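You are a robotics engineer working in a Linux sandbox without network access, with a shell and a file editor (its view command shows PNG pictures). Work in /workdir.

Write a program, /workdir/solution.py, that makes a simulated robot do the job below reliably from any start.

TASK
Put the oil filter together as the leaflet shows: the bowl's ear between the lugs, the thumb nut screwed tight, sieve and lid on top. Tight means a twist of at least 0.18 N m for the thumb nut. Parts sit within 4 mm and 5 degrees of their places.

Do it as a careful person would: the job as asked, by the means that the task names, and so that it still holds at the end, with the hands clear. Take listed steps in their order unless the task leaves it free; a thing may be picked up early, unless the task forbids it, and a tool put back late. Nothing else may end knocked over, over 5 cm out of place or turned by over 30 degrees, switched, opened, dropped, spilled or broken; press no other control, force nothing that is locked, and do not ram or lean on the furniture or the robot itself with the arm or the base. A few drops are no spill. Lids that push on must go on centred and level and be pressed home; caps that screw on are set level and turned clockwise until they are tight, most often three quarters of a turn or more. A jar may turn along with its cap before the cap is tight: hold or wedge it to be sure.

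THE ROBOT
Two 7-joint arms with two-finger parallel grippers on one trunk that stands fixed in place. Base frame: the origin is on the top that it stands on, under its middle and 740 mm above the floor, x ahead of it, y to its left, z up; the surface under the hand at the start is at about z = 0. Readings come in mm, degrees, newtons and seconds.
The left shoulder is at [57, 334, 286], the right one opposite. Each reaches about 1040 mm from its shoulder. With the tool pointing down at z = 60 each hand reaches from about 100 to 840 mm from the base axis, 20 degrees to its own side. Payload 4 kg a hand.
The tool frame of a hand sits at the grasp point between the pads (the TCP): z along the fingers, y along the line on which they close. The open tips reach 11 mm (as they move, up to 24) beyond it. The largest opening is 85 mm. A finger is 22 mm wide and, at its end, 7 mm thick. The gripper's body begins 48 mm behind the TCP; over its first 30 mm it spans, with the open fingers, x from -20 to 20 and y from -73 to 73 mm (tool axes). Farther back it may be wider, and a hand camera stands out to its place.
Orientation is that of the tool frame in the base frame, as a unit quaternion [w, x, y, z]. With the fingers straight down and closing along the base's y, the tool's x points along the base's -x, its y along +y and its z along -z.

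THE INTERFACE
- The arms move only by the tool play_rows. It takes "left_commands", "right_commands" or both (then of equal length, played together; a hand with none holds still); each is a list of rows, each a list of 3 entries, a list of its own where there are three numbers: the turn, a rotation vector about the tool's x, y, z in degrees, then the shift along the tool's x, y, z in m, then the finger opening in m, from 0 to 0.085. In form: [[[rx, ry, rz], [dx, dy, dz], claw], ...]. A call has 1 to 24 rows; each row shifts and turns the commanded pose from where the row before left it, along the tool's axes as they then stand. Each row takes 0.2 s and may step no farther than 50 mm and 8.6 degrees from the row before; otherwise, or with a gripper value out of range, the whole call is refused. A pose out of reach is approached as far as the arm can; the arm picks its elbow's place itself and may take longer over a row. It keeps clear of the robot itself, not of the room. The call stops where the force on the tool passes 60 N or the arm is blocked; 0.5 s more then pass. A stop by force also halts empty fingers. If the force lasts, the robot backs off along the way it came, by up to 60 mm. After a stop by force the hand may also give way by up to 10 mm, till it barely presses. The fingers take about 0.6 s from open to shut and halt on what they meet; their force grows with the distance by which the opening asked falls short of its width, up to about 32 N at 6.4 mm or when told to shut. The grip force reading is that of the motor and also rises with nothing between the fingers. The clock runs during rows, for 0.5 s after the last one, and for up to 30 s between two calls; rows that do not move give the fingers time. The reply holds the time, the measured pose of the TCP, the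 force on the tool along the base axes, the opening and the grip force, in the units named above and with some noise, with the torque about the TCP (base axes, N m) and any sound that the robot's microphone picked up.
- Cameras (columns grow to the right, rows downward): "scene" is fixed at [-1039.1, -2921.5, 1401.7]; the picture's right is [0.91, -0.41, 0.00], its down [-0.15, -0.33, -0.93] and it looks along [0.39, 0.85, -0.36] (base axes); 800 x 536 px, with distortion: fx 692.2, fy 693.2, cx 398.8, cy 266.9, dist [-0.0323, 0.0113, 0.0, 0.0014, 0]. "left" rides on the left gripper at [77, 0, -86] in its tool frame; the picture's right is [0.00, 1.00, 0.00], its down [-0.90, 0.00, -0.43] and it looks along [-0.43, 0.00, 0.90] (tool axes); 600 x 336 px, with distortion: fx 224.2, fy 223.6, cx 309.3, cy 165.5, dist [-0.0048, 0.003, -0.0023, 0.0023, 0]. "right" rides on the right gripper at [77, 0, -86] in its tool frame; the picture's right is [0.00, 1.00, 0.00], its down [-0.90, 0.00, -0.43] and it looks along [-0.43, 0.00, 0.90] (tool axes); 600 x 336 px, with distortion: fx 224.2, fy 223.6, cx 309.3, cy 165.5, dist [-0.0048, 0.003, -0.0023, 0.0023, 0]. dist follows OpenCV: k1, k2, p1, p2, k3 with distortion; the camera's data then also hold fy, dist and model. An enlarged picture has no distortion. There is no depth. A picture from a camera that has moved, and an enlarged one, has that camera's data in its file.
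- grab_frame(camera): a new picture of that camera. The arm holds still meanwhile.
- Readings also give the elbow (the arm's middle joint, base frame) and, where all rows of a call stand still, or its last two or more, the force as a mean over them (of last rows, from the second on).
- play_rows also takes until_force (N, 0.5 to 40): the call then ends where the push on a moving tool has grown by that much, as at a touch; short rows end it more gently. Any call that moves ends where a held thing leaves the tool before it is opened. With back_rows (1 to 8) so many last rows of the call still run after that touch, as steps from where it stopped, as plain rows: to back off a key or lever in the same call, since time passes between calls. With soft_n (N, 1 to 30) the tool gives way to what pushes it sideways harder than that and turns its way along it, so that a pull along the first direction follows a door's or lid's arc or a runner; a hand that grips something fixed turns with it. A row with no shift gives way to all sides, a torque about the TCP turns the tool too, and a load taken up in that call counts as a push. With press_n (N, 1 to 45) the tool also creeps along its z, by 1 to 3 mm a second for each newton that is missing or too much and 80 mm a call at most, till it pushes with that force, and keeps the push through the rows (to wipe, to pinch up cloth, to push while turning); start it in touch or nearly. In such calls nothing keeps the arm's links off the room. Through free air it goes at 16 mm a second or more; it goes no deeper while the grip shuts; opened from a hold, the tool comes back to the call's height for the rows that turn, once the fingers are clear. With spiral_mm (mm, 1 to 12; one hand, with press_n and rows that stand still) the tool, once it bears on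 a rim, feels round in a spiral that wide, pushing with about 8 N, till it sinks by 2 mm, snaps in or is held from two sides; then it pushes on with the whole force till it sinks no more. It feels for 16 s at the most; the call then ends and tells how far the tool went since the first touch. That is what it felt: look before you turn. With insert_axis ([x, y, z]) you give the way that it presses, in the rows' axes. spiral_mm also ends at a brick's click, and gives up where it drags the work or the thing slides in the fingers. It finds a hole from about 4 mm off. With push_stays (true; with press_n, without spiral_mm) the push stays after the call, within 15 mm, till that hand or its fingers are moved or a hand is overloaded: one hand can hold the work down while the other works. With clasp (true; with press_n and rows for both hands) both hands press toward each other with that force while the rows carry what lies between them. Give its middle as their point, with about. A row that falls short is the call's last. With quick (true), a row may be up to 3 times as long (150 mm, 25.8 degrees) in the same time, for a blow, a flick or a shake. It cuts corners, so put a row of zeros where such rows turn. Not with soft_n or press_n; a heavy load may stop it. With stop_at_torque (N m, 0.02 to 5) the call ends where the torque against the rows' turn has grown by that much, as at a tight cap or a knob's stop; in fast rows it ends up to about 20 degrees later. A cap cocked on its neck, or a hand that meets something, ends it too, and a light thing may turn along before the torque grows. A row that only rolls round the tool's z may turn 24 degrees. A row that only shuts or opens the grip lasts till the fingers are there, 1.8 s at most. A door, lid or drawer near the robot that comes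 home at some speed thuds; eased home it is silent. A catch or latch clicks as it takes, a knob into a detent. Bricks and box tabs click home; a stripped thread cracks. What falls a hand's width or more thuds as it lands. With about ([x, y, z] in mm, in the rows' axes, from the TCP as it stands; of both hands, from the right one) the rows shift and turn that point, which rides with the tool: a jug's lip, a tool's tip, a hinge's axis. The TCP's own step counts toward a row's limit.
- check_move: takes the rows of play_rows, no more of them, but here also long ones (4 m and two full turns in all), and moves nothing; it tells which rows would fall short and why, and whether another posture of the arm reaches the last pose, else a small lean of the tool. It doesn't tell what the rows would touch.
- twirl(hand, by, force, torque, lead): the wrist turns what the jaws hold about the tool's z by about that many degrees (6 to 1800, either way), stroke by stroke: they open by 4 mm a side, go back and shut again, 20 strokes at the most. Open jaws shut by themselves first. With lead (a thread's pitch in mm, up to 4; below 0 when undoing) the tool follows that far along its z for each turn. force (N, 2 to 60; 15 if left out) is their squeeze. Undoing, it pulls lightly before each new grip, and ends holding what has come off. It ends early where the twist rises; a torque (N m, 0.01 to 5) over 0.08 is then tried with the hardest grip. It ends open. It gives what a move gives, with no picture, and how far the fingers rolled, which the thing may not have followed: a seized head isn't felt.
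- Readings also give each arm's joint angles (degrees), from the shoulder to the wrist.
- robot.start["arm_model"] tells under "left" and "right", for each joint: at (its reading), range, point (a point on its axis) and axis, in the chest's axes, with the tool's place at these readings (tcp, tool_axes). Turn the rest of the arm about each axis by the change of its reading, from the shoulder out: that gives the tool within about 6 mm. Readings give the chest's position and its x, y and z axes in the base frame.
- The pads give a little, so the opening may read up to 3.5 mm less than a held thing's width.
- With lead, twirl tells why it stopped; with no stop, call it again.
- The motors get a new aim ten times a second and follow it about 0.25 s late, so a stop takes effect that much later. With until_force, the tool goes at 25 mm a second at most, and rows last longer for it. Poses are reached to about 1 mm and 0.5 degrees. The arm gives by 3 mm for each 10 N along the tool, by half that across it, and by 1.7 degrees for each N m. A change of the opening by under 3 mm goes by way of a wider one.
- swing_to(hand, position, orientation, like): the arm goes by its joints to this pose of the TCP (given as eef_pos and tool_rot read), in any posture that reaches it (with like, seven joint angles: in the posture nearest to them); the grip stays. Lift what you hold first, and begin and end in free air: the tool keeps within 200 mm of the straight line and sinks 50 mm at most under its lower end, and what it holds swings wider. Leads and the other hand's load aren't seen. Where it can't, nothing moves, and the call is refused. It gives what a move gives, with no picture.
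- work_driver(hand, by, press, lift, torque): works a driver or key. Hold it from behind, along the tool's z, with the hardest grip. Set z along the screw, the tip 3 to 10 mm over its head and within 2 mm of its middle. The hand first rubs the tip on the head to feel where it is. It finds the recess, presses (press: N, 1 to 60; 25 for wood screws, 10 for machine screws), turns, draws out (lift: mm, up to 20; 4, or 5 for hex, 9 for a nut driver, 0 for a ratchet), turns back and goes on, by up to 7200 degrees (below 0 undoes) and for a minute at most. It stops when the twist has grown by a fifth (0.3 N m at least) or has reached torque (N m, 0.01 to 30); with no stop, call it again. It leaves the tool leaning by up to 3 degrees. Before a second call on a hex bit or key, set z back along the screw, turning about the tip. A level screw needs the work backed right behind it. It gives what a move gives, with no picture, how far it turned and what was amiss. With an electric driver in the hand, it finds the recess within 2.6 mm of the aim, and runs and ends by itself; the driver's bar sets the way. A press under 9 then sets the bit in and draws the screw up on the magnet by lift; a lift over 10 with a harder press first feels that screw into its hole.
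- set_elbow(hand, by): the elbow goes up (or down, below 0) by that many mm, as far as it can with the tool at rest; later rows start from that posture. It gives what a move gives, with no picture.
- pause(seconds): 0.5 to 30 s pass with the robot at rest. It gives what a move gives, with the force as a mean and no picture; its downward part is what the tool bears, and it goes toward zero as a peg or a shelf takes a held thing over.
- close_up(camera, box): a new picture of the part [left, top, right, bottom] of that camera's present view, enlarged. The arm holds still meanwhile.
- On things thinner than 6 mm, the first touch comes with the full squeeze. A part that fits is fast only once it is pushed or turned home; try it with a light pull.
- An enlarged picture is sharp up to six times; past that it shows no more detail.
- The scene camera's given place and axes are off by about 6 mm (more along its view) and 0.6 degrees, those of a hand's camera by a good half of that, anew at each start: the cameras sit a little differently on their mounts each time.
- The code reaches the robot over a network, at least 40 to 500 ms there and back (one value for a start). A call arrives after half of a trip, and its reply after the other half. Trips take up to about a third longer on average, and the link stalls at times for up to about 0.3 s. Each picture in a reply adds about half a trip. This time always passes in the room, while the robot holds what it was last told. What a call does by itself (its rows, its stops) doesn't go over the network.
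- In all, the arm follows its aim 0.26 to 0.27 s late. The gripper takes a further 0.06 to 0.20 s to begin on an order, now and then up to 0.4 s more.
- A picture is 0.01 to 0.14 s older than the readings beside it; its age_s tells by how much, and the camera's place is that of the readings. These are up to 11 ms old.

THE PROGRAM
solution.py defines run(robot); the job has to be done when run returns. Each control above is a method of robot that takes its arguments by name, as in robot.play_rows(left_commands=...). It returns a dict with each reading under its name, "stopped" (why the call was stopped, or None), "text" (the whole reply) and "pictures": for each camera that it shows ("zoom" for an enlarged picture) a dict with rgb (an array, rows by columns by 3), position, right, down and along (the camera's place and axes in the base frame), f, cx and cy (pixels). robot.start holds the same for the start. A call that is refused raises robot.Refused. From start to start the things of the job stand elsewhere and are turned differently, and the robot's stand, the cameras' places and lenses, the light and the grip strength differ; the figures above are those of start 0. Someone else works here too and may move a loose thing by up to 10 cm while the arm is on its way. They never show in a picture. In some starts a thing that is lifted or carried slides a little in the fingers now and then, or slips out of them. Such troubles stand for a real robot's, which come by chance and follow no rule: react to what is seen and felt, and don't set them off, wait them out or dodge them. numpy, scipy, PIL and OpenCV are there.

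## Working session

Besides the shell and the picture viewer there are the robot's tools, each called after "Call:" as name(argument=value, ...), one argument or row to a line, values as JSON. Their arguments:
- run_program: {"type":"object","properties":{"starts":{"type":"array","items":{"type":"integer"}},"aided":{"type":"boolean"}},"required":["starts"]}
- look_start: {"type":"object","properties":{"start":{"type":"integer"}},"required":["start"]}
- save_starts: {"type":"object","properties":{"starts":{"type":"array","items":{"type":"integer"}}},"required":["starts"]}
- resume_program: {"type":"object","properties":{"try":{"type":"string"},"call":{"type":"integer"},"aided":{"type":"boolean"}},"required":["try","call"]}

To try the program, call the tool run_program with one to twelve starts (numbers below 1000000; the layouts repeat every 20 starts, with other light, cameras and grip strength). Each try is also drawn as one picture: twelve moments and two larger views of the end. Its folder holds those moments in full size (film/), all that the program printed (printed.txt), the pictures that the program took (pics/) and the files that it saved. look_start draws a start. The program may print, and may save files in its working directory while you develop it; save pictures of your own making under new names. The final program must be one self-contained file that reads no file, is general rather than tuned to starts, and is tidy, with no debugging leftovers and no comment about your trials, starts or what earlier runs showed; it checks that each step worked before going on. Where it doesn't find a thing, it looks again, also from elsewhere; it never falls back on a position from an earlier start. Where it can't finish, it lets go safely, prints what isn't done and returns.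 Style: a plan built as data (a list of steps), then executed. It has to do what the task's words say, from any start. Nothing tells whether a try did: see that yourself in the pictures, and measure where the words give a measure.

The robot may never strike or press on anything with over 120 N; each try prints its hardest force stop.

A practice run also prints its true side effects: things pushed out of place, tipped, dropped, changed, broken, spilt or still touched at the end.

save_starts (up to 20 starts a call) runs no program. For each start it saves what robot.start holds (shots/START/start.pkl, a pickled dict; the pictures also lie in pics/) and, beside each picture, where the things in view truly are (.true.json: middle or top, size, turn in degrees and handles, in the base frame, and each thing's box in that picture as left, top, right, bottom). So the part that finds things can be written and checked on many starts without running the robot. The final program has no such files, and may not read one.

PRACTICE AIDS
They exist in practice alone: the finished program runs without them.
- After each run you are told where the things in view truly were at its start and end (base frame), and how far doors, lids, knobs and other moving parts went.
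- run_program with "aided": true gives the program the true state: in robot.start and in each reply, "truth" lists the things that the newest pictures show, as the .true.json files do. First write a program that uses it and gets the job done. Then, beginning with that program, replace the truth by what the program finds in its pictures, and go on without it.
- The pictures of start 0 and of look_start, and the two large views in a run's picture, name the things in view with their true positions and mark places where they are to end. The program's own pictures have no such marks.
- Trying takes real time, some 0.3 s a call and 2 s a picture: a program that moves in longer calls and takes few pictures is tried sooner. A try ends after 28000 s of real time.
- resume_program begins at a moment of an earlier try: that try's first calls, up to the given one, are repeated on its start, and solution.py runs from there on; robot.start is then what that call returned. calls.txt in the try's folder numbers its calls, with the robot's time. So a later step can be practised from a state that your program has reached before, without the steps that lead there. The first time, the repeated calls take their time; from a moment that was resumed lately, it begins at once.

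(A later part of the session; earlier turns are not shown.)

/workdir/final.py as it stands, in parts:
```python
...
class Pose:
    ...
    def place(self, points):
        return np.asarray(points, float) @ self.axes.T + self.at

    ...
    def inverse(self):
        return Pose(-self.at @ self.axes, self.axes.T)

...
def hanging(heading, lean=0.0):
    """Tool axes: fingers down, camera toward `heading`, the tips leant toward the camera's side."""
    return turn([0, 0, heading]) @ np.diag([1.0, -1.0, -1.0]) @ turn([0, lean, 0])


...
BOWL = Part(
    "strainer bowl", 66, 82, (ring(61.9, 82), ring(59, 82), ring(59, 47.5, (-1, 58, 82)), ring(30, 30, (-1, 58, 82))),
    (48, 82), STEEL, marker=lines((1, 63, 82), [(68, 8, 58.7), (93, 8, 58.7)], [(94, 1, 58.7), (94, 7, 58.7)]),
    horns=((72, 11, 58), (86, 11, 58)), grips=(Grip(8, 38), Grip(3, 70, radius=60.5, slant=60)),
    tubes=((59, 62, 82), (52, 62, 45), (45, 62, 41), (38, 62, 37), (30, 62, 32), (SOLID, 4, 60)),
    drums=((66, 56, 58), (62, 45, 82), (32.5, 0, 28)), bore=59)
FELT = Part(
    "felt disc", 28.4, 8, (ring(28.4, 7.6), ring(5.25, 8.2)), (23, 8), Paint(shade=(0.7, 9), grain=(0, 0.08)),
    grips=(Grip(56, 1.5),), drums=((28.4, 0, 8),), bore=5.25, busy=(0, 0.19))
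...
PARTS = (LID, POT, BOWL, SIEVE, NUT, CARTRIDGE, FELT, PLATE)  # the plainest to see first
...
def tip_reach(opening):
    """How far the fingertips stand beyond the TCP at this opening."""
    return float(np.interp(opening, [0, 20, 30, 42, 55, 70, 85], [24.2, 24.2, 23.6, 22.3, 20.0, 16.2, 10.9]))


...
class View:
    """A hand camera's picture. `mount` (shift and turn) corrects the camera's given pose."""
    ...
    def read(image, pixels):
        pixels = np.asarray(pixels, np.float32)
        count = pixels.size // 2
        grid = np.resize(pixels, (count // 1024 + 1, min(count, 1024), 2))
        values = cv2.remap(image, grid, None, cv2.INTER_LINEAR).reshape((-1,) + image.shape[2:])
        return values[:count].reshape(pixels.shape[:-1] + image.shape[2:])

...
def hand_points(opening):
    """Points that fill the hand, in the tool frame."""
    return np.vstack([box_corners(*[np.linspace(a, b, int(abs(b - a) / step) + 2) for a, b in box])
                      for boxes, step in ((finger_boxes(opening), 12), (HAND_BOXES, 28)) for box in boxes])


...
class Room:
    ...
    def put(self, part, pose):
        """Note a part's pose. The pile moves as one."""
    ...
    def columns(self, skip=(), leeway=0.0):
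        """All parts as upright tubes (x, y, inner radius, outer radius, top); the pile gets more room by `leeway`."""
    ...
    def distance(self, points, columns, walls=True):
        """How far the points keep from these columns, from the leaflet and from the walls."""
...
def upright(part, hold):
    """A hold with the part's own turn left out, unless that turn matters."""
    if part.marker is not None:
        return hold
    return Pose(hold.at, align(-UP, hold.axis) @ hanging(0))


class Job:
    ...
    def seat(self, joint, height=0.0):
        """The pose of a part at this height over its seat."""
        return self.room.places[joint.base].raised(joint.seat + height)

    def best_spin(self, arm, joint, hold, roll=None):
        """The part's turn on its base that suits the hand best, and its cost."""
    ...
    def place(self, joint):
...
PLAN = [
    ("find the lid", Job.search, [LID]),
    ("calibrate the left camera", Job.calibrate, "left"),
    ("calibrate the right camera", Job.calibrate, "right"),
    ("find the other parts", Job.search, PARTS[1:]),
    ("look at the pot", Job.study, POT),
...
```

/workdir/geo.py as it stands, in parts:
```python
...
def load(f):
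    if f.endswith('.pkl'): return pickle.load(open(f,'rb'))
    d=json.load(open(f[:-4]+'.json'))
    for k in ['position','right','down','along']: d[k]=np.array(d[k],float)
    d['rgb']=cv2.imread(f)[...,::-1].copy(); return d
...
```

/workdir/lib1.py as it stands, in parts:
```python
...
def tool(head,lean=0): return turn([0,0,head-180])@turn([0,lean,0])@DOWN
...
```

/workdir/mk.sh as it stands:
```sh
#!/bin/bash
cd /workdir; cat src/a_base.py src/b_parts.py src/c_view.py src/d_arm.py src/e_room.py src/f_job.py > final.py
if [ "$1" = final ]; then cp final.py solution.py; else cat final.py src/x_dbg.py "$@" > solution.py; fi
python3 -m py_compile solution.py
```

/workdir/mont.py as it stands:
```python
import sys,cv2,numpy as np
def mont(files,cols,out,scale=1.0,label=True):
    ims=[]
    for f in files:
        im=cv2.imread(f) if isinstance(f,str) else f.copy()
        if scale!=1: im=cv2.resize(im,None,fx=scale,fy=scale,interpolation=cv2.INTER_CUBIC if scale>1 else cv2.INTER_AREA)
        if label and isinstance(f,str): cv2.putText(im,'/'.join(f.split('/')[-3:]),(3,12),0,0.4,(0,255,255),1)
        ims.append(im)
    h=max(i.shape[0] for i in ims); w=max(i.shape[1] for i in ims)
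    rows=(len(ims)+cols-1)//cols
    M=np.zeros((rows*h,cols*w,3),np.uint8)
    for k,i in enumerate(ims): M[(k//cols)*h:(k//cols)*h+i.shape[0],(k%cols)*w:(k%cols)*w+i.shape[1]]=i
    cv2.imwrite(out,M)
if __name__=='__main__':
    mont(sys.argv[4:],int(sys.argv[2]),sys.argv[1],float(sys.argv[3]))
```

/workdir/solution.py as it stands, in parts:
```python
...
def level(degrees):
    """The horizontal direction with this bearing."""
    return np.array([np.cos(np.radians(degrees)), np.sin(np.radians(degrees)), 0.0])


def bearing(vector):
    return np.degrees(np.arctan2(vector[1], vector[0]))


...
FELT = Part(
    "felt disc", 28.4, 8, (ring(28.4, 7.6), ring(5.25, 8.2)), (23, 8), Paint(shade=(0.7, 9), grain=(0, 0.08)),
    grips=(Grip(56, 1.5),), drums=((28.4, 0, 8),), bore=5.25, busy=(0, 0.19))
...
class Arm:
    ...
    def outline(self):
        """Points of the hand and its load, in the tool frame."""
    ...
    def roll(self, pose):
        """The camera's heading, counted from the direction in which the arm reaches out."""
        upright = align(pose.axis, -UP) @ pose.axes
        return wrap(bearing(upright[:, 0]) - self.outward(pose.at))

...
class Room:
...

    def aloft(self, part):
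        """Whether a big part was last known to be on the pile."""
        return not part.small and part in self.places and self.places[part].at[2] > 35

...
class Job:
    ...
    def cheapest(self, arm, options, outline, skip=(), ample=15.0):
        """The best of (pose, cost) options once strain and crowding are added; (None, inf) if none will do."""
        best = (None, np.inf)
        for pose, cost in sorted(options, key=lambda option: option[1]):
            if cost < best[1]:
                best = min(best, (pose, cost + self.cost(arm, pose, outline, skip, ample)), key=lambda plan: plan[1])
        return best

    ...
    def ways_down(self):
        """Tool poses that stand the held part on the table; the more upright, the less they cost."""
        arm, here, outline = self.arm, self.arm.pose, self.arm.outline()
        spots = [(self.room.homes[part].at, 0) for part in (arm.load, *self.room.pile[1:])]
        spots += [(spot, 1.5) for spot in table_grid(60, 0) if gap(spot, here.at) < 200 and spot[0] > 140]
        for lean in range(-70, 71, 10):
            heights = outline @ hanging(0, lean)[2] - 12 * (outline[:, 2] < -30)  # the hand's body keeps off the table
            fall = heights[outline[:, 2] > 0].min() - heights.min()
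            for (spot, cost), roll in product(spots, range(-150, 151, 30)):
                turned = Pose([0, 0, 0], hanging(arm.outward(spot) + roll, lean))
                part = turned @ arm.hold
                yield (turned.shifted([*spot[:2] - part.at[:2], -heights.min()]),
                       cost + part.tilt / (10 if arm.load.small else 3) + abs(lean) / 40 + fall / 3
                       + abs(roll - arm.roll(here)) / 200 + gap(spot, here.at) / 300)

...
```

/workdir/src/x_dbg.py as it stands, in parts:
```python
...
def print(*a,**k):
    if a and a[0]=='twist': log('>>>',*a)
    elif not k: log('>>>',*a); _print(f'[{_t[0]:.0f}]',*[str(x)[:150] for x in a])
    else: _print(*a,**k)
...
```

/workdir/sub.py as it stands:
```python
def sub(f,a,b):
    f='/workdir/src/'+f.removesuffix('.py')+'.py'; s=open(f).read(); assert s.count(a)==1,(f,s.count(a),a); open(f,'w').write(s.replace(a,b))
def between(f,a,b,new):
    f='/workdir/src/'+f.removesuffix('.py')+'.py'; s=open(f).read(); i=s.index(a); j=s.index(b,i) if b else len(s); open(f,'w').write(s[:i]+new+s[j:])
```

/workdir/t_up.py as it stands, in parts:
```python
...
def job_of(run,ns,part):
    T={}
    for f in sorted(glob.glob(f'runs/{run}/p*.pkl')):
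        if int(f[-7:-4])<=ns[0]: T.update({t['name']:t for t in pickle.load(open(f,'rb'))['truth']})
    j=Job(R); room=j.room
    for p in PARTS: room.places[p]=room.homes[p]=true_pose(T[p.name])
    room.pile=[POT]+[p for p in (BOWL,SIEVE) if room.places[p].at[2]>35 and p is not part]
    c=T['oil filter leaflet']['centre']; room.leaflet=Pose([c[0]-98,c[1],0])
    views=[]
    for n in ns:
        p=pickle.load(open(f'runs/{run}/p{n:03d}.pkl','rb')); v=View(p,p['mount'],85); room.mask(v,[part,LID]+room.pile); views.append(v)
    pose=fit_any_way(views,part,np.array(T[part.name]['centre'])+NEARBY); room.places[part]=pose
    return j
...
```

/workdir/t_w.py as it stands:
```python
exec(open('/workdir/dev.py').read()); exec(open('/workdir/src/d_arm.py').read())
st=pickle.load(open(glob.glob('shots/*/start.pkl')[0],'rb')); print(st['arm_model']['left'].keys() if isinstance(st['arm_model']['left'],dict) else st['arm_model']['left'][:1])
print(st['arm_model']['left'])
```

```bash
cd /workdir; cat > t_felt.py <<'EOF'
import pickle,numpy as np,glob,types
exec(open('final.py').read())
np.set_printoptions(suppress=True,precision=2,linewidth=170)
st=pickle.load(open(sorted(glob.glob('shots/*/start.pkl'))[0],'rb'))
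def fits(run):
    f=open(f'runs/{run}/fits.pkl','rb'); o=[]
    while True:
        try:o.append(pickle.load(f))
        except EOFError: return o
J=[s[2] for s in PLAN if len(s)>2 and isinstance(s[2],Joint) and s[2].part is FELT][0]
for run,n in (('031_start201',97),('032_start216',98)):
    job=Job(types.SimpleNamespace(start=st)); F=[f for f in fits(run) if f[0]<=n]
    for p in PARTS:
        f=[f for f in F if f[1]==p.name][-1]; job.room.put(p,Pose(f[6],f[7]))
    job.room.pile.append(BOWL); job.room.leaflet=Pose([532,234,0])
    pic=pickle.load(open(f'runs/{run}/p{n:03d}.pkl','rb')); v=View(pic,pic['mount'],pic['width'])
    hold=upright(FELT,v.tool.inverse()@job.room.places[FELT]); arm=job.arms['right']
    print(run,'hold',hold.at,hold.axis,job.best_spin(arm,J,hold))
    low=job.seat(J,44)@hold.inverse(); print('  dist',job.room.distance(low.place(hand_points(64)),job.room.columns([FELT])))
    for lean in (-30,-20,-10,0,10,20,30):
        axes=hanging(0,lean); g=Pose(np.array([0,0,1.5+9*abs(np.sin(np.radians(lean)))])-tip_reach(56)*axes[:,2],axes); h=upright(FELT,g.inverse())
        low=job.seat(J,44)@h.inverse()
        print('  ',lean,h.at,h.axis,job.best_spin(arm,J,h),round(job.room.distance(low.place(hand_points(64)),job.room.columns([FELT])),1))
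EOF
python3 t_felt.py
```

```text
031_start201 hold [ 0.43 -0.58 21.67] [-0.37  0.07 -0.93] (0, inf)
  dist -2.3669720789047233
   -30 [ 3.    0.   24.94] [-0.5   0.   -0.87] (150, np.float64(1.6155416365325523)) 1.8
   -20 [ 1.57  0.   24.05] [-0.34  0.   -0.94] (150, np.float64(0.025058270056736276)) 5.9
   -10 [ 0.53  0.   22.76] [-0.17  0.   -0.98] (120, np.float64(0.0)) 8.8
   0 [ 0.    0.   21.25] [ 0.  0. -1.] (0, np.float64(0.0)) 10.5
   10 [-0.53  0.   22.76] [ 0.17  0.   -0.98] (0, np.float64(0.0)) 8.8
   20 [-1.57  0.   24.05] [ 0.34  0.   -0.94] (0, np.float64(0.025058270056736276)) 5.9
   30 [-3.    0.   24.94] [ 0.5   0.   -0.87] (150, np.float64(1.6155416365325523)) 1.8
032_start216 hold [ 1.12  0.68 20.98] [-0.17 -0.09 -0.98] (0, inf)
  dist 0.9938546258755849
   -30 [ 3.    0.   24.94] [-0.5   0.   -0.87] (330, np.float64(1.6251598530115343)) 1.8
   -20 [ 1.57  0.   24.05] [-0.34  0.   -0.94] (120, np.float64(0.025058270056733223)) 5.9
   -10 [ 0.53  0.   22.76] [-0.17  0.   -0.98] (120, np.float64(0.0)) 8.8
   0 [ 0.    0.   21.25] [ 0.  0. -1.] (120, np.float64(0.0)) 10.5
   10 [-0.53  0.   22.76] [ 0.17  0.   -0.98] (150, np.float64(0.0)) 8.8
   20 [-1.57  0.   24.05] [ 0.34  0.   -0.94] (150, np.float64(0.025058270056733223)) 5.9
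   30 [-3.    0.   24.94] [ 0.5   0.   -0.87] (150, np.float64(1.6251598530115345)) 1.8
```

```bash
cd /workdir; cp solution.py solution_035.py; for r in 031_start201 032_start216 033_start221 031_start196 033_start222 034_start231; do grep -m1 'fit felt' runs/$r/log.txt; done; python3 - <<'EOF'
from sub import *
sub('e_room','''    def aloft(self, part):''','''    def flat_place(self, part):
        """Where a part was first found, or just downhill if it lay over an edge there."""
        home = self.homes[part]
        return home.at + (home.tilt > 7) * (part.radius + 6) * level(bearing(home.axis))

    def aloft(self, part):''')
sub('f_job',"spots = [(self.room.homes[part].at, 0) for part in","spots = [(self.room.flat_place(part), 0) for part in")
EOF
./mk.sh final; awk 'length>120' solution.py; cat > t_felt2.py <<'EOF'
exec(open('t_felt.py').read().split('for run,n in')[0])
for run,n in (('031_start201',97),('032_start216',98)):
    job=Job(types.SimpleNamespace(start=st)); F=[f for f in fits(run) if f[0]<=n]
    for p in PARTS:
        for f in [f for f in F if f[1]==p.name and f[8]>0.6]: job.room.put(p,Pose(f[6],f[7]))
    job.room.pile.append(BOWL); job.room.leaflet=Pose([532,234,0])
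    pic=pickle.load(open(f'runs/{run}/p{n:03d}.pkl','rb')); v=View(pic,pic['mount'],pic['width']); arm=job.arm
    arm.load,arm.hold=FELT,upright(FELT,v.tool.inverse()@job.room.places[FELT])
    arm.readings.update(right_eef_pos=v.tool.at,right_tool_rot=np.roll(Rotation.from_matrix(v.tool.axes).as_quat(),1),right_width=57)
    pose,c=job.cheapest(arm,job.ways_down(),arm.outline(),[FELT],ample=30); h=job.room.homes[FELT]
    print(run,'home',h.at,round(h.tilt),'bearings',[round(bearing(f[7][:,2])) for f in F if f[1]=='felt disc'],'->',(pose@arm.hold).at,round((pose@arm.hold).tilt),round(c,2))
EOF
python3 t_felt2.py; md5sum solution.py
```

```text
      fit felt disc [ 312.57 -219.23   -1.6 ] tilt 0.4 spin -0.00 sup 0.72 seen 1.00 
      fit felt disc [ 377.06 -174.77    5.48] tilt 12.3 spin 0.01 sup 0.99 seen 1.00 
      fit felt disc [ 312.99 -217.16   -1.68] tilt 0.2 spin 0.00 sup 0.72 seen 1.00 err [ 125.  -106.2   -6.7] ttilt 11 tyaw -123.0
      fit felt disc [ 376.13 -174.92    6.29] tilt 11.8 spin -0.03 sup 0.99 seen 1.00 
      fit felt disc [194.6    7.36   7.57] tilt 11.4 spin 0.00 sup 0.98 seen 0.84 err [ 0.8 -0.6  1.5] ttilt 12 tyaw 47.0
      fit felt disc [ 201.08 -228.68    7.57] tilt 13.6 spin -0.02 sup 1.00 seen 0.56 
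031_start201 home [ 312.57 -219.23   -1.6 ] 0 bearings [28, 180, 176, 179, -160] -> [ 210.   -140.      2.17] 4 2.56
032_start216 home [ 377.06 -174.77    5.48] 12 bearings [-90, -90, -89, -112] -> [ 377.22 -209.17    2.62] 5 0.91
8e957d8770d7f50762dbd3aac1d52121  solution.py
```

```bash
cd /workdir; grep -m4 -E 'fit (felt|pressure)' runs/031_start201/log.txt | cut -c1-110; diff solution_035.py solution.py
```

```text
      fit felt disc [ 312.57 -219.23   -1.6 ] tilt 0.4 spin -0.00 sup 0.72 seen 1.00 
      fit felt disc [ 188.93 -111.6     6.59] tilt 10.0 spin 0.00 sup 0.98 seen 0.74 
      fit pressure plate [ 311.42 -220.19    0.84] tilt 0.8 spin 17.59 sup 0.90 seen 1.00 
      fit pressure plate [ 311.74 -219.95    1.75] tilt 0.0 spin 17.57 sup 0.89 seen 1.00 
941a942,946
>     def flat_place(self, part):
>         """Where a part was first found, or just downhill if it lay over an edge there."""
>         home = self.homes[part]
>         return home.at + (home.tilt > 7) * (part.radius + 6) * level(bearing(home.axis))
> 
1633c1638
<         spots = [(self.room.homes[part].at, 0) for part in (arm.load, *self.room.pile[1:])]
---
>         spots = [(self.room.flat_place(part), 0) for part in (arm.load, *self.room.pile[1:])]
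```

Call:
run_program(
  starts=[5001,5002,5004,5006,5007,5009,5010,5011,5012,5013,5014,5016],
)

```text
start 5001: the program ran to its end; ended at 640 s after 354 calls; force stops 0; side effects: none; picture: runs/036_start5001/film.png
truly, at the start (base frame, mm): oil pot middle [374.0, 230.0, 56.0], turned 2.0 degrees; strainer bowl middle [278.0, 485.0, 49.0], turned 42.0 degrees; felt disc middle [189.0, -111.0, 9.0], turned -123.0 degrees; charcoal cartridge middle [434.0, -233.0, 11.0], turned -123.0 degrees; pressure plate middle [312.0, -219.0, 7.0], turned 85.0 degrees; crumb sieve middle [432.0, 504.0, 21.0], turned -80.0 degrees; oil pot lid middle [345.0, 24.0, 27.0], turned -90.0 degrees; thumb nut middle [514.0, -34.0, 17.0], turned -116.0 degrees; oil filter leaflet middle [630.0, 234.0, 133.0], turned -90.0 degrees; beige prep board middle [365.0, -31.0, 7.0], turned -90.0 degrees; grey prep board middle [345.0, 489.0, 4.0], turned -80.0 degrees
truly, at the end (base frame, mm): oil pot middle [374.0, 230.0, 56.0], turned 2.0 degrees; strainer bowl middle [377.0, 231.0, 85.0], turned 1.0 degrees; felt disc middle [364.0, 231.0, 52.0], turned -164.0 degrees; charcoal cartridge middle [364.0, 231.0, 67.0], turned -82.0 degrees; pressure plate middle [363.0, 231.0, 84.0], turned 116.0 degrees; crumb sieve middle [364.0, 230.0, 127.0], turned -122.0 degrees; oil pot lid middle [363.0, 230.0, 152.0], turned -58.0 degrees; thumb nut middle [363.0, 231.0, 100.0], turned -64.0 degrees; grey prep board middle [345.0, 489.0, 4.0], turned -80.0 degrees
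put the felt disc on the stud: the felt disc can't be set in place as it is held
The nut was tightened to 0.32 N m.
The oil filter is put together.

start 5002: the program ran to its end; ended at 614 s after 344 calls; force stops 0; side effects: none; picture: runs/036_start5002/film.png
truly, at the start (base frame, mm): oil pot middle [252.0, 265.0, 56.0], turned -169.0 degrees; strainer bowl middle [272.0, 525.0, 49.0], turned 26.0 degrees; felt disc middle [193.0, 8.0, 10.0], turned 47.0 degrees; charcoal cartridge middle [256.0, -150.0, 19.0], turned 116.0 degrees; pressure plate middle [602.0, -122.0, 7.0], turned -154.0 degrees; crumb sieve middle [425.0, 501.0, 21.0], turned -96.0 degrees; oil pot lid middle [345.0, 24.0, 27.0], turned -90.0 degrees; thumb nut middle [501.0, -22.0, 17.0], turned 152.0 degrees; oil filter leaflet middle [630.0, 234.0, 133.0], turned -90.0 degrees; beige prep board middle [365.0, -31.0, 7.0], turned -90.0 degrees; grey prep board middle [337.0, 510.0, 4.0], turned -96.0 degrees
truly, at the end (base frame, mm): oil pot middle [257.0, 264.0, 56.0], turned -174.0 degrees; strainer bowl middle [254.0, 265.0, 85.0], turned -173.0 degrees; felt disc middle [268.0, 267.0, 52.0], turned 100.0 degrees; charcoal cartridge middle [269.0, 266.0, 67.0], turned 82.0 degrees; crumb sieve middle [267.0, 267.0, 127.0], turned -117.0 degrees; oil pot lid middle [269.0, 265.0, 152.0], turned -64.0 degrees; grey prep board middle [337.0, 510.0, 4.0], turned -96.0 degrees
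The nut was tightened to 0.34 N m.
The oil filter is put together.

start 5004: the program ran to its end; ended at 709 s after 317 calls; force stops 0; side effects: none; picture: runs/036_start5004/film.png
truly, at the start (base frame, mm): oil pot middle [332.0, 263.0, 56.0], turned -173.0 degrees; strainer bowl middle [289.0, 539.0, 49.0], turned 26.0 degrees; felt disc middle [228.0, 97.0, 12.0], turned -88.0 degrees; charcoal cartridge middle [270.0, -246.0, 11.0], turned 84.0 degrees; pressure plate middle [485.0, -185.0, 11.0], turned 24.0 degrees; crumb sieve middle [442.0, 515.0, 21.0], turned -96.0 degrees; oil pot lid middle [345.0, 24.0, 27.0], turned -90.0 degrees; thumb nut middle [490.0, -51.0, 17.0], turned 33.0 degrees; beige prep board middle [365.0, -31.0, 7.0], turned -90.0 degrees; oil filter leaflet middle [630.0, 234.0, 133.0], turned -90.0 degrees; grey prep board middle [354.0, 524.0, 4.0], turned -96.0 degrees
truly, at the end (base frame, mm): oil pot middle [332.0, 264.0, 56.0], turned -174.0 degrees; strainer bowl middle [331.0, 264.0, 85.0], turned -174.0 degrees; felt disc middle [345.0, 264.0, 52.0], turned -51.0 degrees; charcoal cartridge middle [345.0, 267.0, 67.0], turned 52.0 degrees; crumb sieve middle [345.0, 265.0, 127.0], turned -134.0 degrees; oil pot lid middle [344.0, 265.0, 152.0], turned -53.0 degrees; thumb nut middle [345.0, 266.0, 100.0], turned -164.0 degrees; grey prep board middle [354.0, 524.0, 4.0], turned -96.0 degrees
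The nut was tightened to 0.32 N m.
The oil filter is put together.

start 5006: the program ran to its end; ended at 710 s after 338 calls; force stops 0; side effects: none; picture: runs/036_start5006/film.png
truly, at the start (base frame, mm): oil pot middle [256.0, 260.0, 56.0], turned 178.0 degrees; strainer bowl middle [278.0, 533.0, 49.0], turned 28.0 degrees; felt disc middle [469.0, -231.0, 4.0], turned 46.0 degrees; charcoal cartridge middle [124.0, 1.0, 11.0], turned -18.0 degrees; pressure plate middle [371.0, -171.0, 12.0], turned -140.0 degrees; crumb sieve middle [431.0, 515.0, 21.0], turned -94.0 degrees; oil pot lid middle [326.0, 22.0, 27.0], turned -62.0 degrees; thumb nut middle [501.0, -48.0, 17.0], turned 26.0 degrees; beige prep board middle [365.0, -31.0, 7.0], turned -90.0 degrees; oil filter leaflet middle [630.0, 234.0, 133.0], turned -90.0 degrees; grey prep board middle [344.0, 522.0, 4.0], turned -94.0 degrees
truly, at the end (base frame, mm): oil pot middle [256.0, 260.0, 56.0], turned 178.0 degrees; strainer bowl middle [254.0, 261.0, 85.0], turned 178.0 degrees; charcoal cartridge middle [266.0, 261.0, 67.0], turned -20.0 degrees; pressure plate middle [267.0, 261.0, 84.0], turned -96.0 degrees; crumb sieve middle [267.0, 260.0, 127.0], turned -125.0 degrees; oil pot lid middle [268.0, 260.0, 152.0], turned -33.0 degrees; grey prep board middle [344.0, 522.0, 4.0], turned -94.0 degrees
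The nut was tightened to 0.31 N m.
The oil filter is put together.

start 5007: the program ran to its end; ended at 622 s after 313 calls; force stops 0; side effects: none; picture: runs/036_start5007/film.png
truly, at the start (base frame, mm): oil pot middle [370.0, 136.0, 56.0], turned -163.0 degrees; strainer bowl middle [238.0, 357.0, 49.0], turned -156.0 degrees; felt disc middle [224.0, -171.0, 12.0], turned 113.0 degrees; charcoal cartridge middle [627.0, -235.0, 11.0], turned 97.0 degrees; pressure plate middle [397.0, -176.0, 15.0], turned -178.0 degrees; crumb sieve middle [428.0, 370.0, 21.0], turned -96.0 degrees; oil pot lid middle [345.0, -76.0, 27.0], turned -90.0 degrees; thumb nut middle [504.0, -226.0, 17.0], turned 31.0 degrees; oil filter leaflet middle [630.0, 134.0, 133.0], turned -90.0 degrees; beige prep board middle [365.0, -131.0, 7.0], turned -90.0 degrees; grey prep board middle [341.0, 380.0, 4.0], turned -96.0 degrees
truly, at the end (base frame, mm): oil pot middle [370.0, 136.0, 56.0], turned -163.0 degrees; strainer bowl middle [369.0, 135.0, 85.0], turned -164.0 degrees; charcoal cartridge middle [383.0, 138.0, 67.0], turned 135.0 degrees; pressure plate middle [382.0, 138.0, 84.0], turned -141.0 degrees; crumb sieve middle [382.0, 140.0, 127.0], turned -138.0 degrees; oil pot lid middle [382.0, 139.0, 152.0], turned -72.0 degrees; thumb nut middle [382.0, 139.0, 100.0], turned -173.0 degrees; grey prep board middle [341.0, 380.0, 4.0], turned -96.0 degrees
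The nut was tightened to 0.31 N m.
The oil filter is put together.

start 5009: the program ran to its end; ended at 636 s after 332 calls; force stops 0; side effects: none; picture: runs/036_start5009/film.png
truly, at the start (base frame, mm): oil pot middle [254.0, 234.0, 56.0], turned -96.0 degrees; strainer bowl middle [196.0, 495.0, 49.0], turned 32.0 degrees; felt disc middle [119.0, -128.0, 12.0], turned -167.0 degrees; charcoal cartridge middle [484.0, -68.0, 11.0], turned 6.0 degrees; crumb sieve middle [351.0, 488.0, 21.0], turned -90.0 degrees; oil pot lid middle [238.0, 28.0, 27.0], turned -91.0 degrees; thumb nut middle [369.0, -55.0, 17.0], turned 54.0 degrees; beige prep board middle [257.0, -28.0, 7.0], turned -91.0 degrees; oil filter leaflet middle [530.0, 234.0, 133.0], turned -90.0 degrees; grey prep board middle [263.0, 488.0, 4.0], turned -90.0 degrees
truly, at the end (base frame, mm): oil pot middle [254.0, 235.0, 56.0], turned -97.0 degrees; strainer bowl middle [255.0, 233.0, 85.0], turned -98.0 degrees; felt disc middle [257.0, 246.0, 52.0], turned -178.0 degrees; charcoal cartridge middle [258.0, 247.0, 67.0], turned 41.0 degrees; pressure plate middle [257.0, 247.0, 84.0], turned -15.0 degrees; crumb sieve middle [258.0, 246.0, 127.0], turned -111.0 degrees; oil pot lid middle [257.0, 246.0, 152.0], turned -53.0 degrees; thumb nut middle [257.0, 246.0, 100.0], turned -119.0 degrees; grey prep board middle [263.0, 488.0, 4.0], turned -90.0 degrees
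The nut was tightened to 0.42 N m.
The oil filter is put together.

start 5010: the program ran to its end; ended at 603 s after 327 calls; force stops 0; side effects: none; picture: runs/036_start5010/film.png
truly, at the start (base frame, mm): oil pot middle [301.0, 238.0, 56.0], turned 116.0 degrees; strainer bowl middle [299.0, 531.0, 49.0], turned -89.0 degrees; felt disc middle [66.0, -108.0, 4.0], turned 98.0 degrees; charcoal cartridge middle [641.0, -173.0, 11.0], turned -117.0 degrees; pressure plate middle [229.0, 58.0, 15.0], turned -175.0 degrees; crumb sieve middle [445.0, 521.0, 21.0], turned -92.0 degrees; oil pot lid middle [345.0, 24.0, 27.0], turned -90.0 degrees; thumb nut middle [496.0, -52.0, 17.0], turned 88.0 degrees; beige prep board middle [365.0, -31.0, 7.0], turned -90.0 degrees; grey prep board middle [357.0, 524.0, 4.0], turned -92.0 degrees; oil filter leaflet middle [630.0, 234.0, 133.0], turned -90.0 degrees
truly, at the end (base frame, mm): oil pot middle [301.0, 239.0, 56.0], turned 116.0 degrees; strainer bowl middle [300.0, 241.0, 85.0], turned 115.0 degrees; felt disc middle [306.0, 230.0, 52.0], turned 170.0 degrees; pressure plate middle [306.0, 229.0, 84.0], turned -135.0 degrees; crumb sieve middle [306.0, 230.0, 127.0], turned -141.0 degrees; oil pot lid middle [307.0, 228.0, 152.0], turned -64.0 degrees; thumb nut middle [305.0, 229.0, 100.0], turned -91.0 degrees; grey prep board middle [357.0, 524.0, 4.0], turned -92.0 degrees
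The nut was tightened to 0.32 N m.
The oil filter is put together.

start 5011: the program ran to its end; ended at 634 s after 327 calls; force stops 0; side effects: none; picture: runs/036_start5011/film.png
truly, at the start (base frame, mm): oil pot middle [173.0, 156.0, 56.0], turned 178.0 degrees; strainer bowl middle [262.0, 360.0, 49.0], turned 94.0 degrees; felt disc middle [198.0, -228.0, 10.0], turned 162.0 degrees; charcoal cartridge middle [329.0, 90.0, 11.0], turned 0.0 degrees; pressure plate middle [231.0, -117.0, 15.0], turned 170.0 degrees; crumb sieve middle [435.0, 372.0, 21.0], turned -86.0 degrees; oil pot lid middle [345.0, -76.0, 27.0], turned -90.0 degrees; thumb nut middle [497.0, -211.0, 17.0], turned -90.0 degrees; oil filter leaflet middle [630.0, 134.0, 133.0], turned -90.0 degrees; beige prep board middle [365.0, -131.0, 7.0], turned -90.0 degrees; grey prep board middle [348.0, 366.0, 4.0], turned -86.0 degrees
truly, at the end (base frame, mm): oil pot middle [172.0, 156.0, 56.0], turned 177.0 degrees; strainer bowl middle [169.0, 156.0, 85.0], turned 176.0 degrees; felt disc middle [183.0, 155.0, 52.0], turned 144.0 degrees; charcoal cartridge middle [182.0, 155.0, 67.0], turned -22.0 degrees; pressure plate middle [183.0, 155.0, 84.0], turned -164.0 degrees; crumb sieve middle [183.0, 155.0, 127.0], turned -176.0 degrees; oil pot lid middle [184.0, 157.0, 152.0], turned -62.0 degrees; thumb nut middle [183.0, 155.0, 100.0], turned 45.0 degrees
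The nut was tightened to 0.31 N m.
The oil filter is put together.

start 5012: the program ran to its end; ended at 588 s after 327 calls; force stops 0; side effects: none; picture: runs/036_start5012/film.png
truly, at the start (base frame, mm): oil pot middle [312.0, 162.0, 56.0], turned -15.0 degrees; strainer bowl middle [296.0, 433.0, 49.0], turned 32.0 degrees; felt disc middle [360.0, -264.0, 11.0], turned -170.0 degrees; charcoal cartridge middle [109.0, -63.0, 11.0], turned -153.0 degrees; pressure plate middle [506.0, -310.0, 7.0], turned -147.0 degrees; crumb sieve middle [450.0, 426.0, 21.0], turned -90.0 degrees; oil pot lid middle [331.0, -75.0, 27.0], turned 36.0 degrees; thumb nut middle [515.0, -196.0, 17.0], turned -14.0 degrees; oil filter leaflet middle [630.0, 134.0, 133.0], turned -90.0 degrees; beige prep board middle [365.0, -131.0, 7.0], turned -90.0 degrees
truly, at the end (base frame, mm): oil pot middle [312.0, 162.0, 56.0], turned -16.0 degrees; strainer bowl middle [315.0, 162.0, 85.0], turned -17.0 degrees; crumb sieve middle [301.0, 166.0, 127.0], turned -131.0 degrees; oil pot lid middle [302.0, 165.0, 152.0], turned 51.0 degrees; thumb nut middle [302.0, 166.0, 100.0], turned -164.0 degrees; grey prep board middle [362.0, 426.0, 4.0], turned -90.0 degrees
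The nut was tightened to 0.31 N m.
The oil filter is put together.

start 5013: the program ran to its end; ended at 618 s after 326 calls; force stops 0; side effects: none; picture: runs/036_start5013/film.png
truly, at the start (base frame, mm): oil pot middle [365.0, 184.0, 56.0], turned -90.0 degrees; strainer bowl middle [247.0, 439.0, 49.0], turned -163.0 degrees; felt disc middle [416.0, -275.0, 4.0], turned -163.0 degrees; charcoal cartridge middle [462.0, -103.0, 19.0], turned 178.0 degrees; pressure plate middle [499.0, -252.0, 7.0], turned 177.0 degrees; crumb sieve middle [436.0, 452.0, 21.0], turned -96.0 degrees; oil pot lid middle [345.0, -26.0, 27.0], turned -90.0 degrees; thumb nut middle [497.0, -161.0, 17.0], turned -90.0 degrees; oil filter leaflet middle [630.0, 184.0, 133.0], turned -90.0 degrees; beige prep board middle [365.0, -81.0, 7.0], turned -90.0 degrees; grey prep board middle [348.0, 461.0, 4.0], turned -96.0 degrees
truly, at the end (base frame, mm): oil pot middle [360.0, 189.0, 56.0], turned -96.0 degrees; strainer bowl middle [361.0, 187.0, 85.0], turned -97.0 degrees; felt disc middle [363.0, 201.0, 52.0], turned -123.0 degrees; charcoal cartridge middle [363.0, 201.0, 67.0], turned -160.0 degrees; pressure plate middle [362.0, 201.0, 84.0], turned -148.0 degrees; crumb sieve middle [363.0, 200.0, 127.0], turned -144.0 degrees; oil pot lid middle [361.0, 200.0, 152.0], turned -59.0 degrees; thumb nut middle [362.0, 200.0, 100.0], turned 88.0 degrees; grey prep board middle [348.0, 461.0, 4.0], turned -96.0 degrees
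The nut was tightened to 0.32 N m.
The oil filter is put together.

start 5014: the program ran to its end; ended at 666 s after 390 calls; force stops 0; side effects: none; picture: runs/036_start5014/film.png
truly, at the start (base frame, mm): oil pot middle [316.0, 182.0, 56.0], turned -150.0 degrees; strainer bowl middle [285.0, 457.0, 49.0], turned 36.0 degrees; felt disc middle [312.0, -168.0, 12.0], turned 120.0 degrees; charcoal cartridge middle [123.0, -36.0, 11.0], turned 163.0 degrees; pressure plate middle [535.0, -187.0, 12.0], turned 165.0 degrees; crumb sieve middle [440.0, 462.0, 21.0], turned -86.0 degrees; oil pot lid middle [345.0, -26.0, 27.0], turned -90.0 degrees; thumb nut middle [480.0, -94.0, 17.0], turned 111.0 degrees; beige prep board middle [365.0, -81.0, 7.0], turned -90.0 degrees; oil filter leaflet middle [635.0, 243.0, 133.0], turned -90.0 degrees
truly, at the end (base frame, mm): oil pot middle [316.0, 182.0, 56.0], turned -151.0 degrees; strainer bowl middle [315.0, 181.0, 85.0], turned -152.0 degrees; pressure plate middle [327.0, 188.0, 84.0], turned -158.0 degrees; crumb sieve middle [326.0, 188.0, 127.0], turned -144.0 degrees; oil pot lid middle [327.0, 188.0, 152.0], turned -60.0 degrees; thumb nut middle [327.0, 188.0, 100.0], turned -82.0 degrees; grey prep board middle [352.0, 455.0, 4.0], turned -86.0 degrees
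start the thumb nut on the stud: the thumb nut has left the fingers
The nut was tightened to 0.37 N m.
set the sieve on the bowl: the crumb sieve has left the fingers
set the sieve on the bowl: the fingers met something beside the crumb sieve
The oil filter is put together.

start 5016: the program ran to its end; ended at 698 s after 343 calls; force stops 0; side effects: none; picture: runs/036_start5016/film.png
truly, at the start (base frame, mm): oil pot middle [373.0, 241.0, 56.0], turned -175.0 degrees; strainer bowl middle [275.0, 517.0, 49.0], turned 22.0 degrees; felt disc middle [377.0, -176.0, 9.0], turned -106.0 degrees; charcoal cartridge middle [168.0, 216.0, 11.0], turned -2.0 degrees; pressure plate middle [113.0, 2.0, 7.0], turned -165.0 degrees; crumb sieve middle [426.0, 483.0, 21.0], turned -100.0 degrees; oil pot lid middle [345.0, 24.0, 27.0], turned -90.0 degrees; thumb nut middle [497.0, -111.0, 17.0], turned -90.0 degrees; beige prep board middle [365.0, -31.0, 7.0], turned -90.0 degrees; oil filter leaflet middle [630.0, 234.0, 133.0], turned -90.0 degrees; grey prep board middle [340.0, 498.0, 4.0], turned -100.0 degrees
truly, at the end (base frame, mm): oil pot middle [373.0, 242.0, 56.0], turned -175.0 degrees; strainer bowl middle [371.0, 242.0, 85.0], turned -175.0 degrees; felt disc middle [383.0, 243.0, 52.0], turned -12.0 degrees; charcoal cartridge middle [384.0, 243.0, 67.0], turned -18.0 degrees; pressure plate middle [384.0, 242.0, 84.0], turned 117.0 degrees; crumb sieve middle [384.0, 244.0, 127.0], turned -141.0 degrees; oil pot lid middle [385.0, 243.0, 152.0], turned -56.0 degrees; grey prep board middle [340.0, 498.0, 4.0], turned -100.0 degrees
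start the thumb nut on the stud: the thumb nut is no longer where it was
The nut was tightened to 0.31 N m.
The oil filter is put together.
```

```bash
cd /workdir; md5sum solution.py runs/036_start5016/solution.py; ls runs/036_start5002/pics | sed -n '1,4p'; cat > t_chk.py <<'EOF'
import glob,re,cv2,numpy as np
from mont import mont
E={5001:[(374,230,2),(377,231,1),(364,231),(364,231),(363,231),(364,230),(363,230),(363,231)],
5002:[(257,264,-174),(254,265,-173),(268,267),(269,266),(267,267),(269,265)],
5004:[(332,264,-174),(331,264,-174),(345,264),(345,267),(345,265),(344,265),(345,266)],
5006:[(256,260,178),(254,261,178),(266,261),(267,261),(267,260),(268,260)],
5007:[(370,136,-163),(369,135,-164),(383,138),(382,138),(382,140),(382,139),(382,139)],
5009:[(254,235,-97),(255,233,-98),(257,246),(258,247),(257,247),(258,246),(257,246),(257,246)],
5010:[(301,239,116),(300,241,115),(306,230),(306,229),(306,230),(307,228),(305,229)],
5011:[(172,156,177),(169,156,176),(183,155),(182,155),(183,155),(183,155),(184,157),(183,155)],
5012:[(312,162,-16),(315,162,-17),(301,166),(302,165),(302,166)],
5013:[(360,189,-96),(361,187,-97),(363,201),(363,201),(362,201),(363,200),(361,200),(362,200)],
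5014:[(316,182,-151),(315,181,-152),(327,188),(326,188),(327,188),(327,188)],
5016:[(373,242,-175),(371,242,-175),(383,243),(384,243),(384,242),(384,244),(385,243)]}
lv=lambda a:np.array([np.cos(np.radians(a)),np.sin(np.radians(a))])
ims=[]
for s,(p,b,*o) in E.items():
    ax=np.array(p[:2])-11.6*lv(p[2]); pts=[np.array(b[:2])-13.5*lv(b[2])]+o
    d=f'runs/036_start{s}'; C=[l.split() for l in open(d+'/calls.txt')]
    pic=[int(c[0]) for c in C if c[3] in('close_up','grab_frame')]; k=int(np.argmax(np.diff(pic))); after=pic[k+1]
    best=(0,)
    for f in sorted(glob.glob(d+'/pics/*zoom*.png')):
        n=int(re.match(r'\d+',f.split('/')[-1]).group())
        im=cv2.imread(f); a=cv2.cvtColor(im,cv2.COLOR_BGR2Lab)[...,1]>158
        if a.sum()>300: best=(n,im,a,f)
    print(s,'max off axis %.1f'%max(np.linalg.norm(np.array(q)-ax) for q in pts),'ear',b[2]-p[2],'tighten ends before call',after,'= picture',k+2,'shown',best[3].split('/')[-1])
    im=cv2.resize(best[1],None,fx=.66,fy=.66,interpolation=cv2.INTER_AREA); cv2.putText(im,f'{s}/{best[0]}',(3,14),0,0.5,(0,255,255),1); ims.append(im)
mont(ims,3,'v/a.png',1.0)
EOF
python3 t_chk.py
```

```text
8e957d8770d7f50762dbd3aac1d52121  solution.py
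8e957d8770d7f50762dbd3aac1d52121  runs/036_start5016/solution.py
000_left.json
000_left.png
000_right.json
000_right.png
5001 max off axis 2.1 ear -1 tighten ends before call 297 = picture 84 shown 354_zoom.png
5002 max off axis 2.4 ear 1 tighten ends before call 280 = picture 76 shown 334_zoom.png
5004 max off axis 2.3 ear 0 tighten ends before call 262 = picture 71 shown 318_zoom.png
5006 max off axis 2.1 ear 0 tighten ends before call 277 = picture 80 shown 334_zoom.png
5007 max off axis 2.4 ear -1 tighten ends before call 256 = picture 69 shown 310_zoom.png
5009 max off axis 2.6 ear -1 tighten ends before call 271 = picture 72 shown 326_zoom.png
5010 max off axis 1.4 ear -1 tighten ends before call 269 = picture 71 shown 325_zoom.png
5011 max off axis 1.7 ear -1 tighten ends before call 269 = picture 69 shown 323_zoom.png
5012 max off axis 1.4 ear -1 tighten ends before call 268 = picture 77 shown 323_zoom.png
5013 max off axis 1.9 ear -1 tighten ends before call 265 = picture 70 shown 320_zoom.png
5014 max off axis 0.9 ear -1 tighten ends before call 298 = picture 81 shown 384_zoom.png
5016 max off axis 1.6 ear 0 tighten ends before call 285 = picture 78 shown 343_zoom.png
```

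View /workdir/v/a.png

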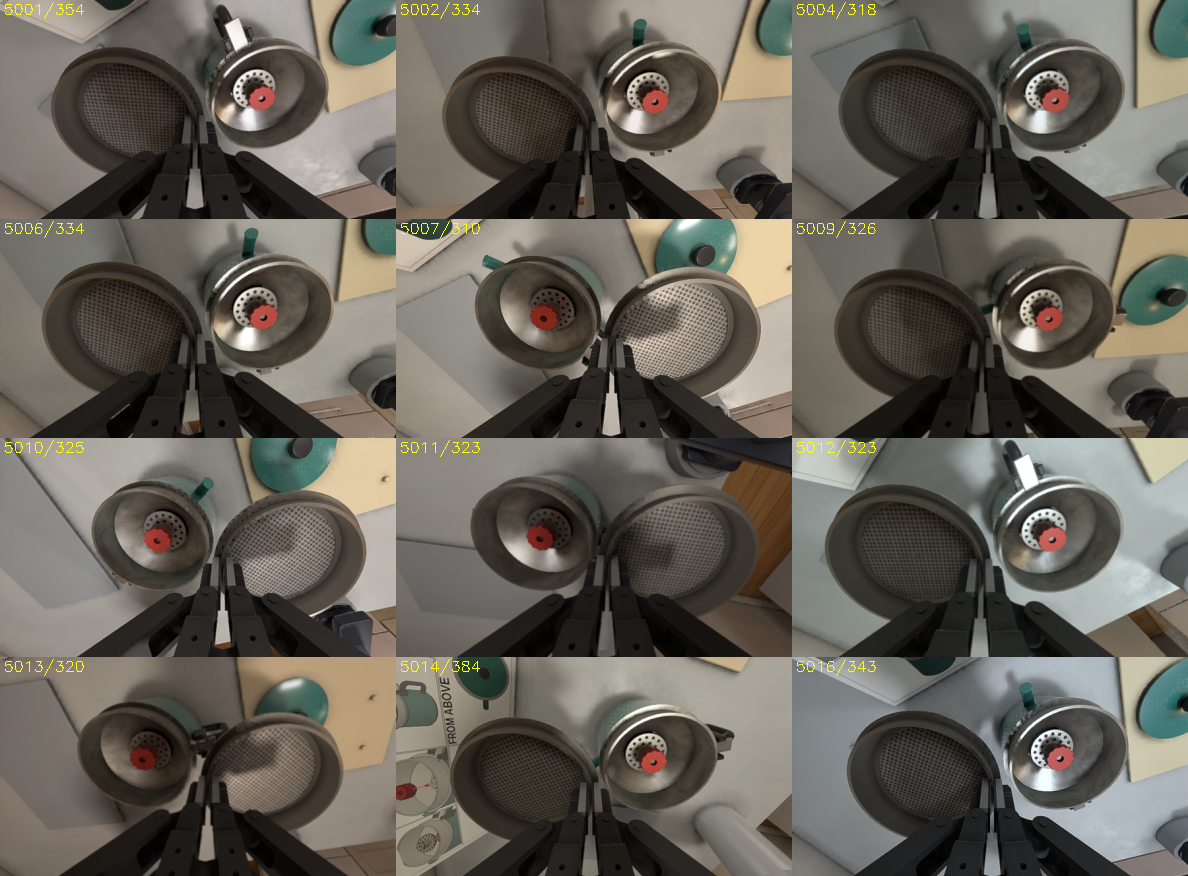

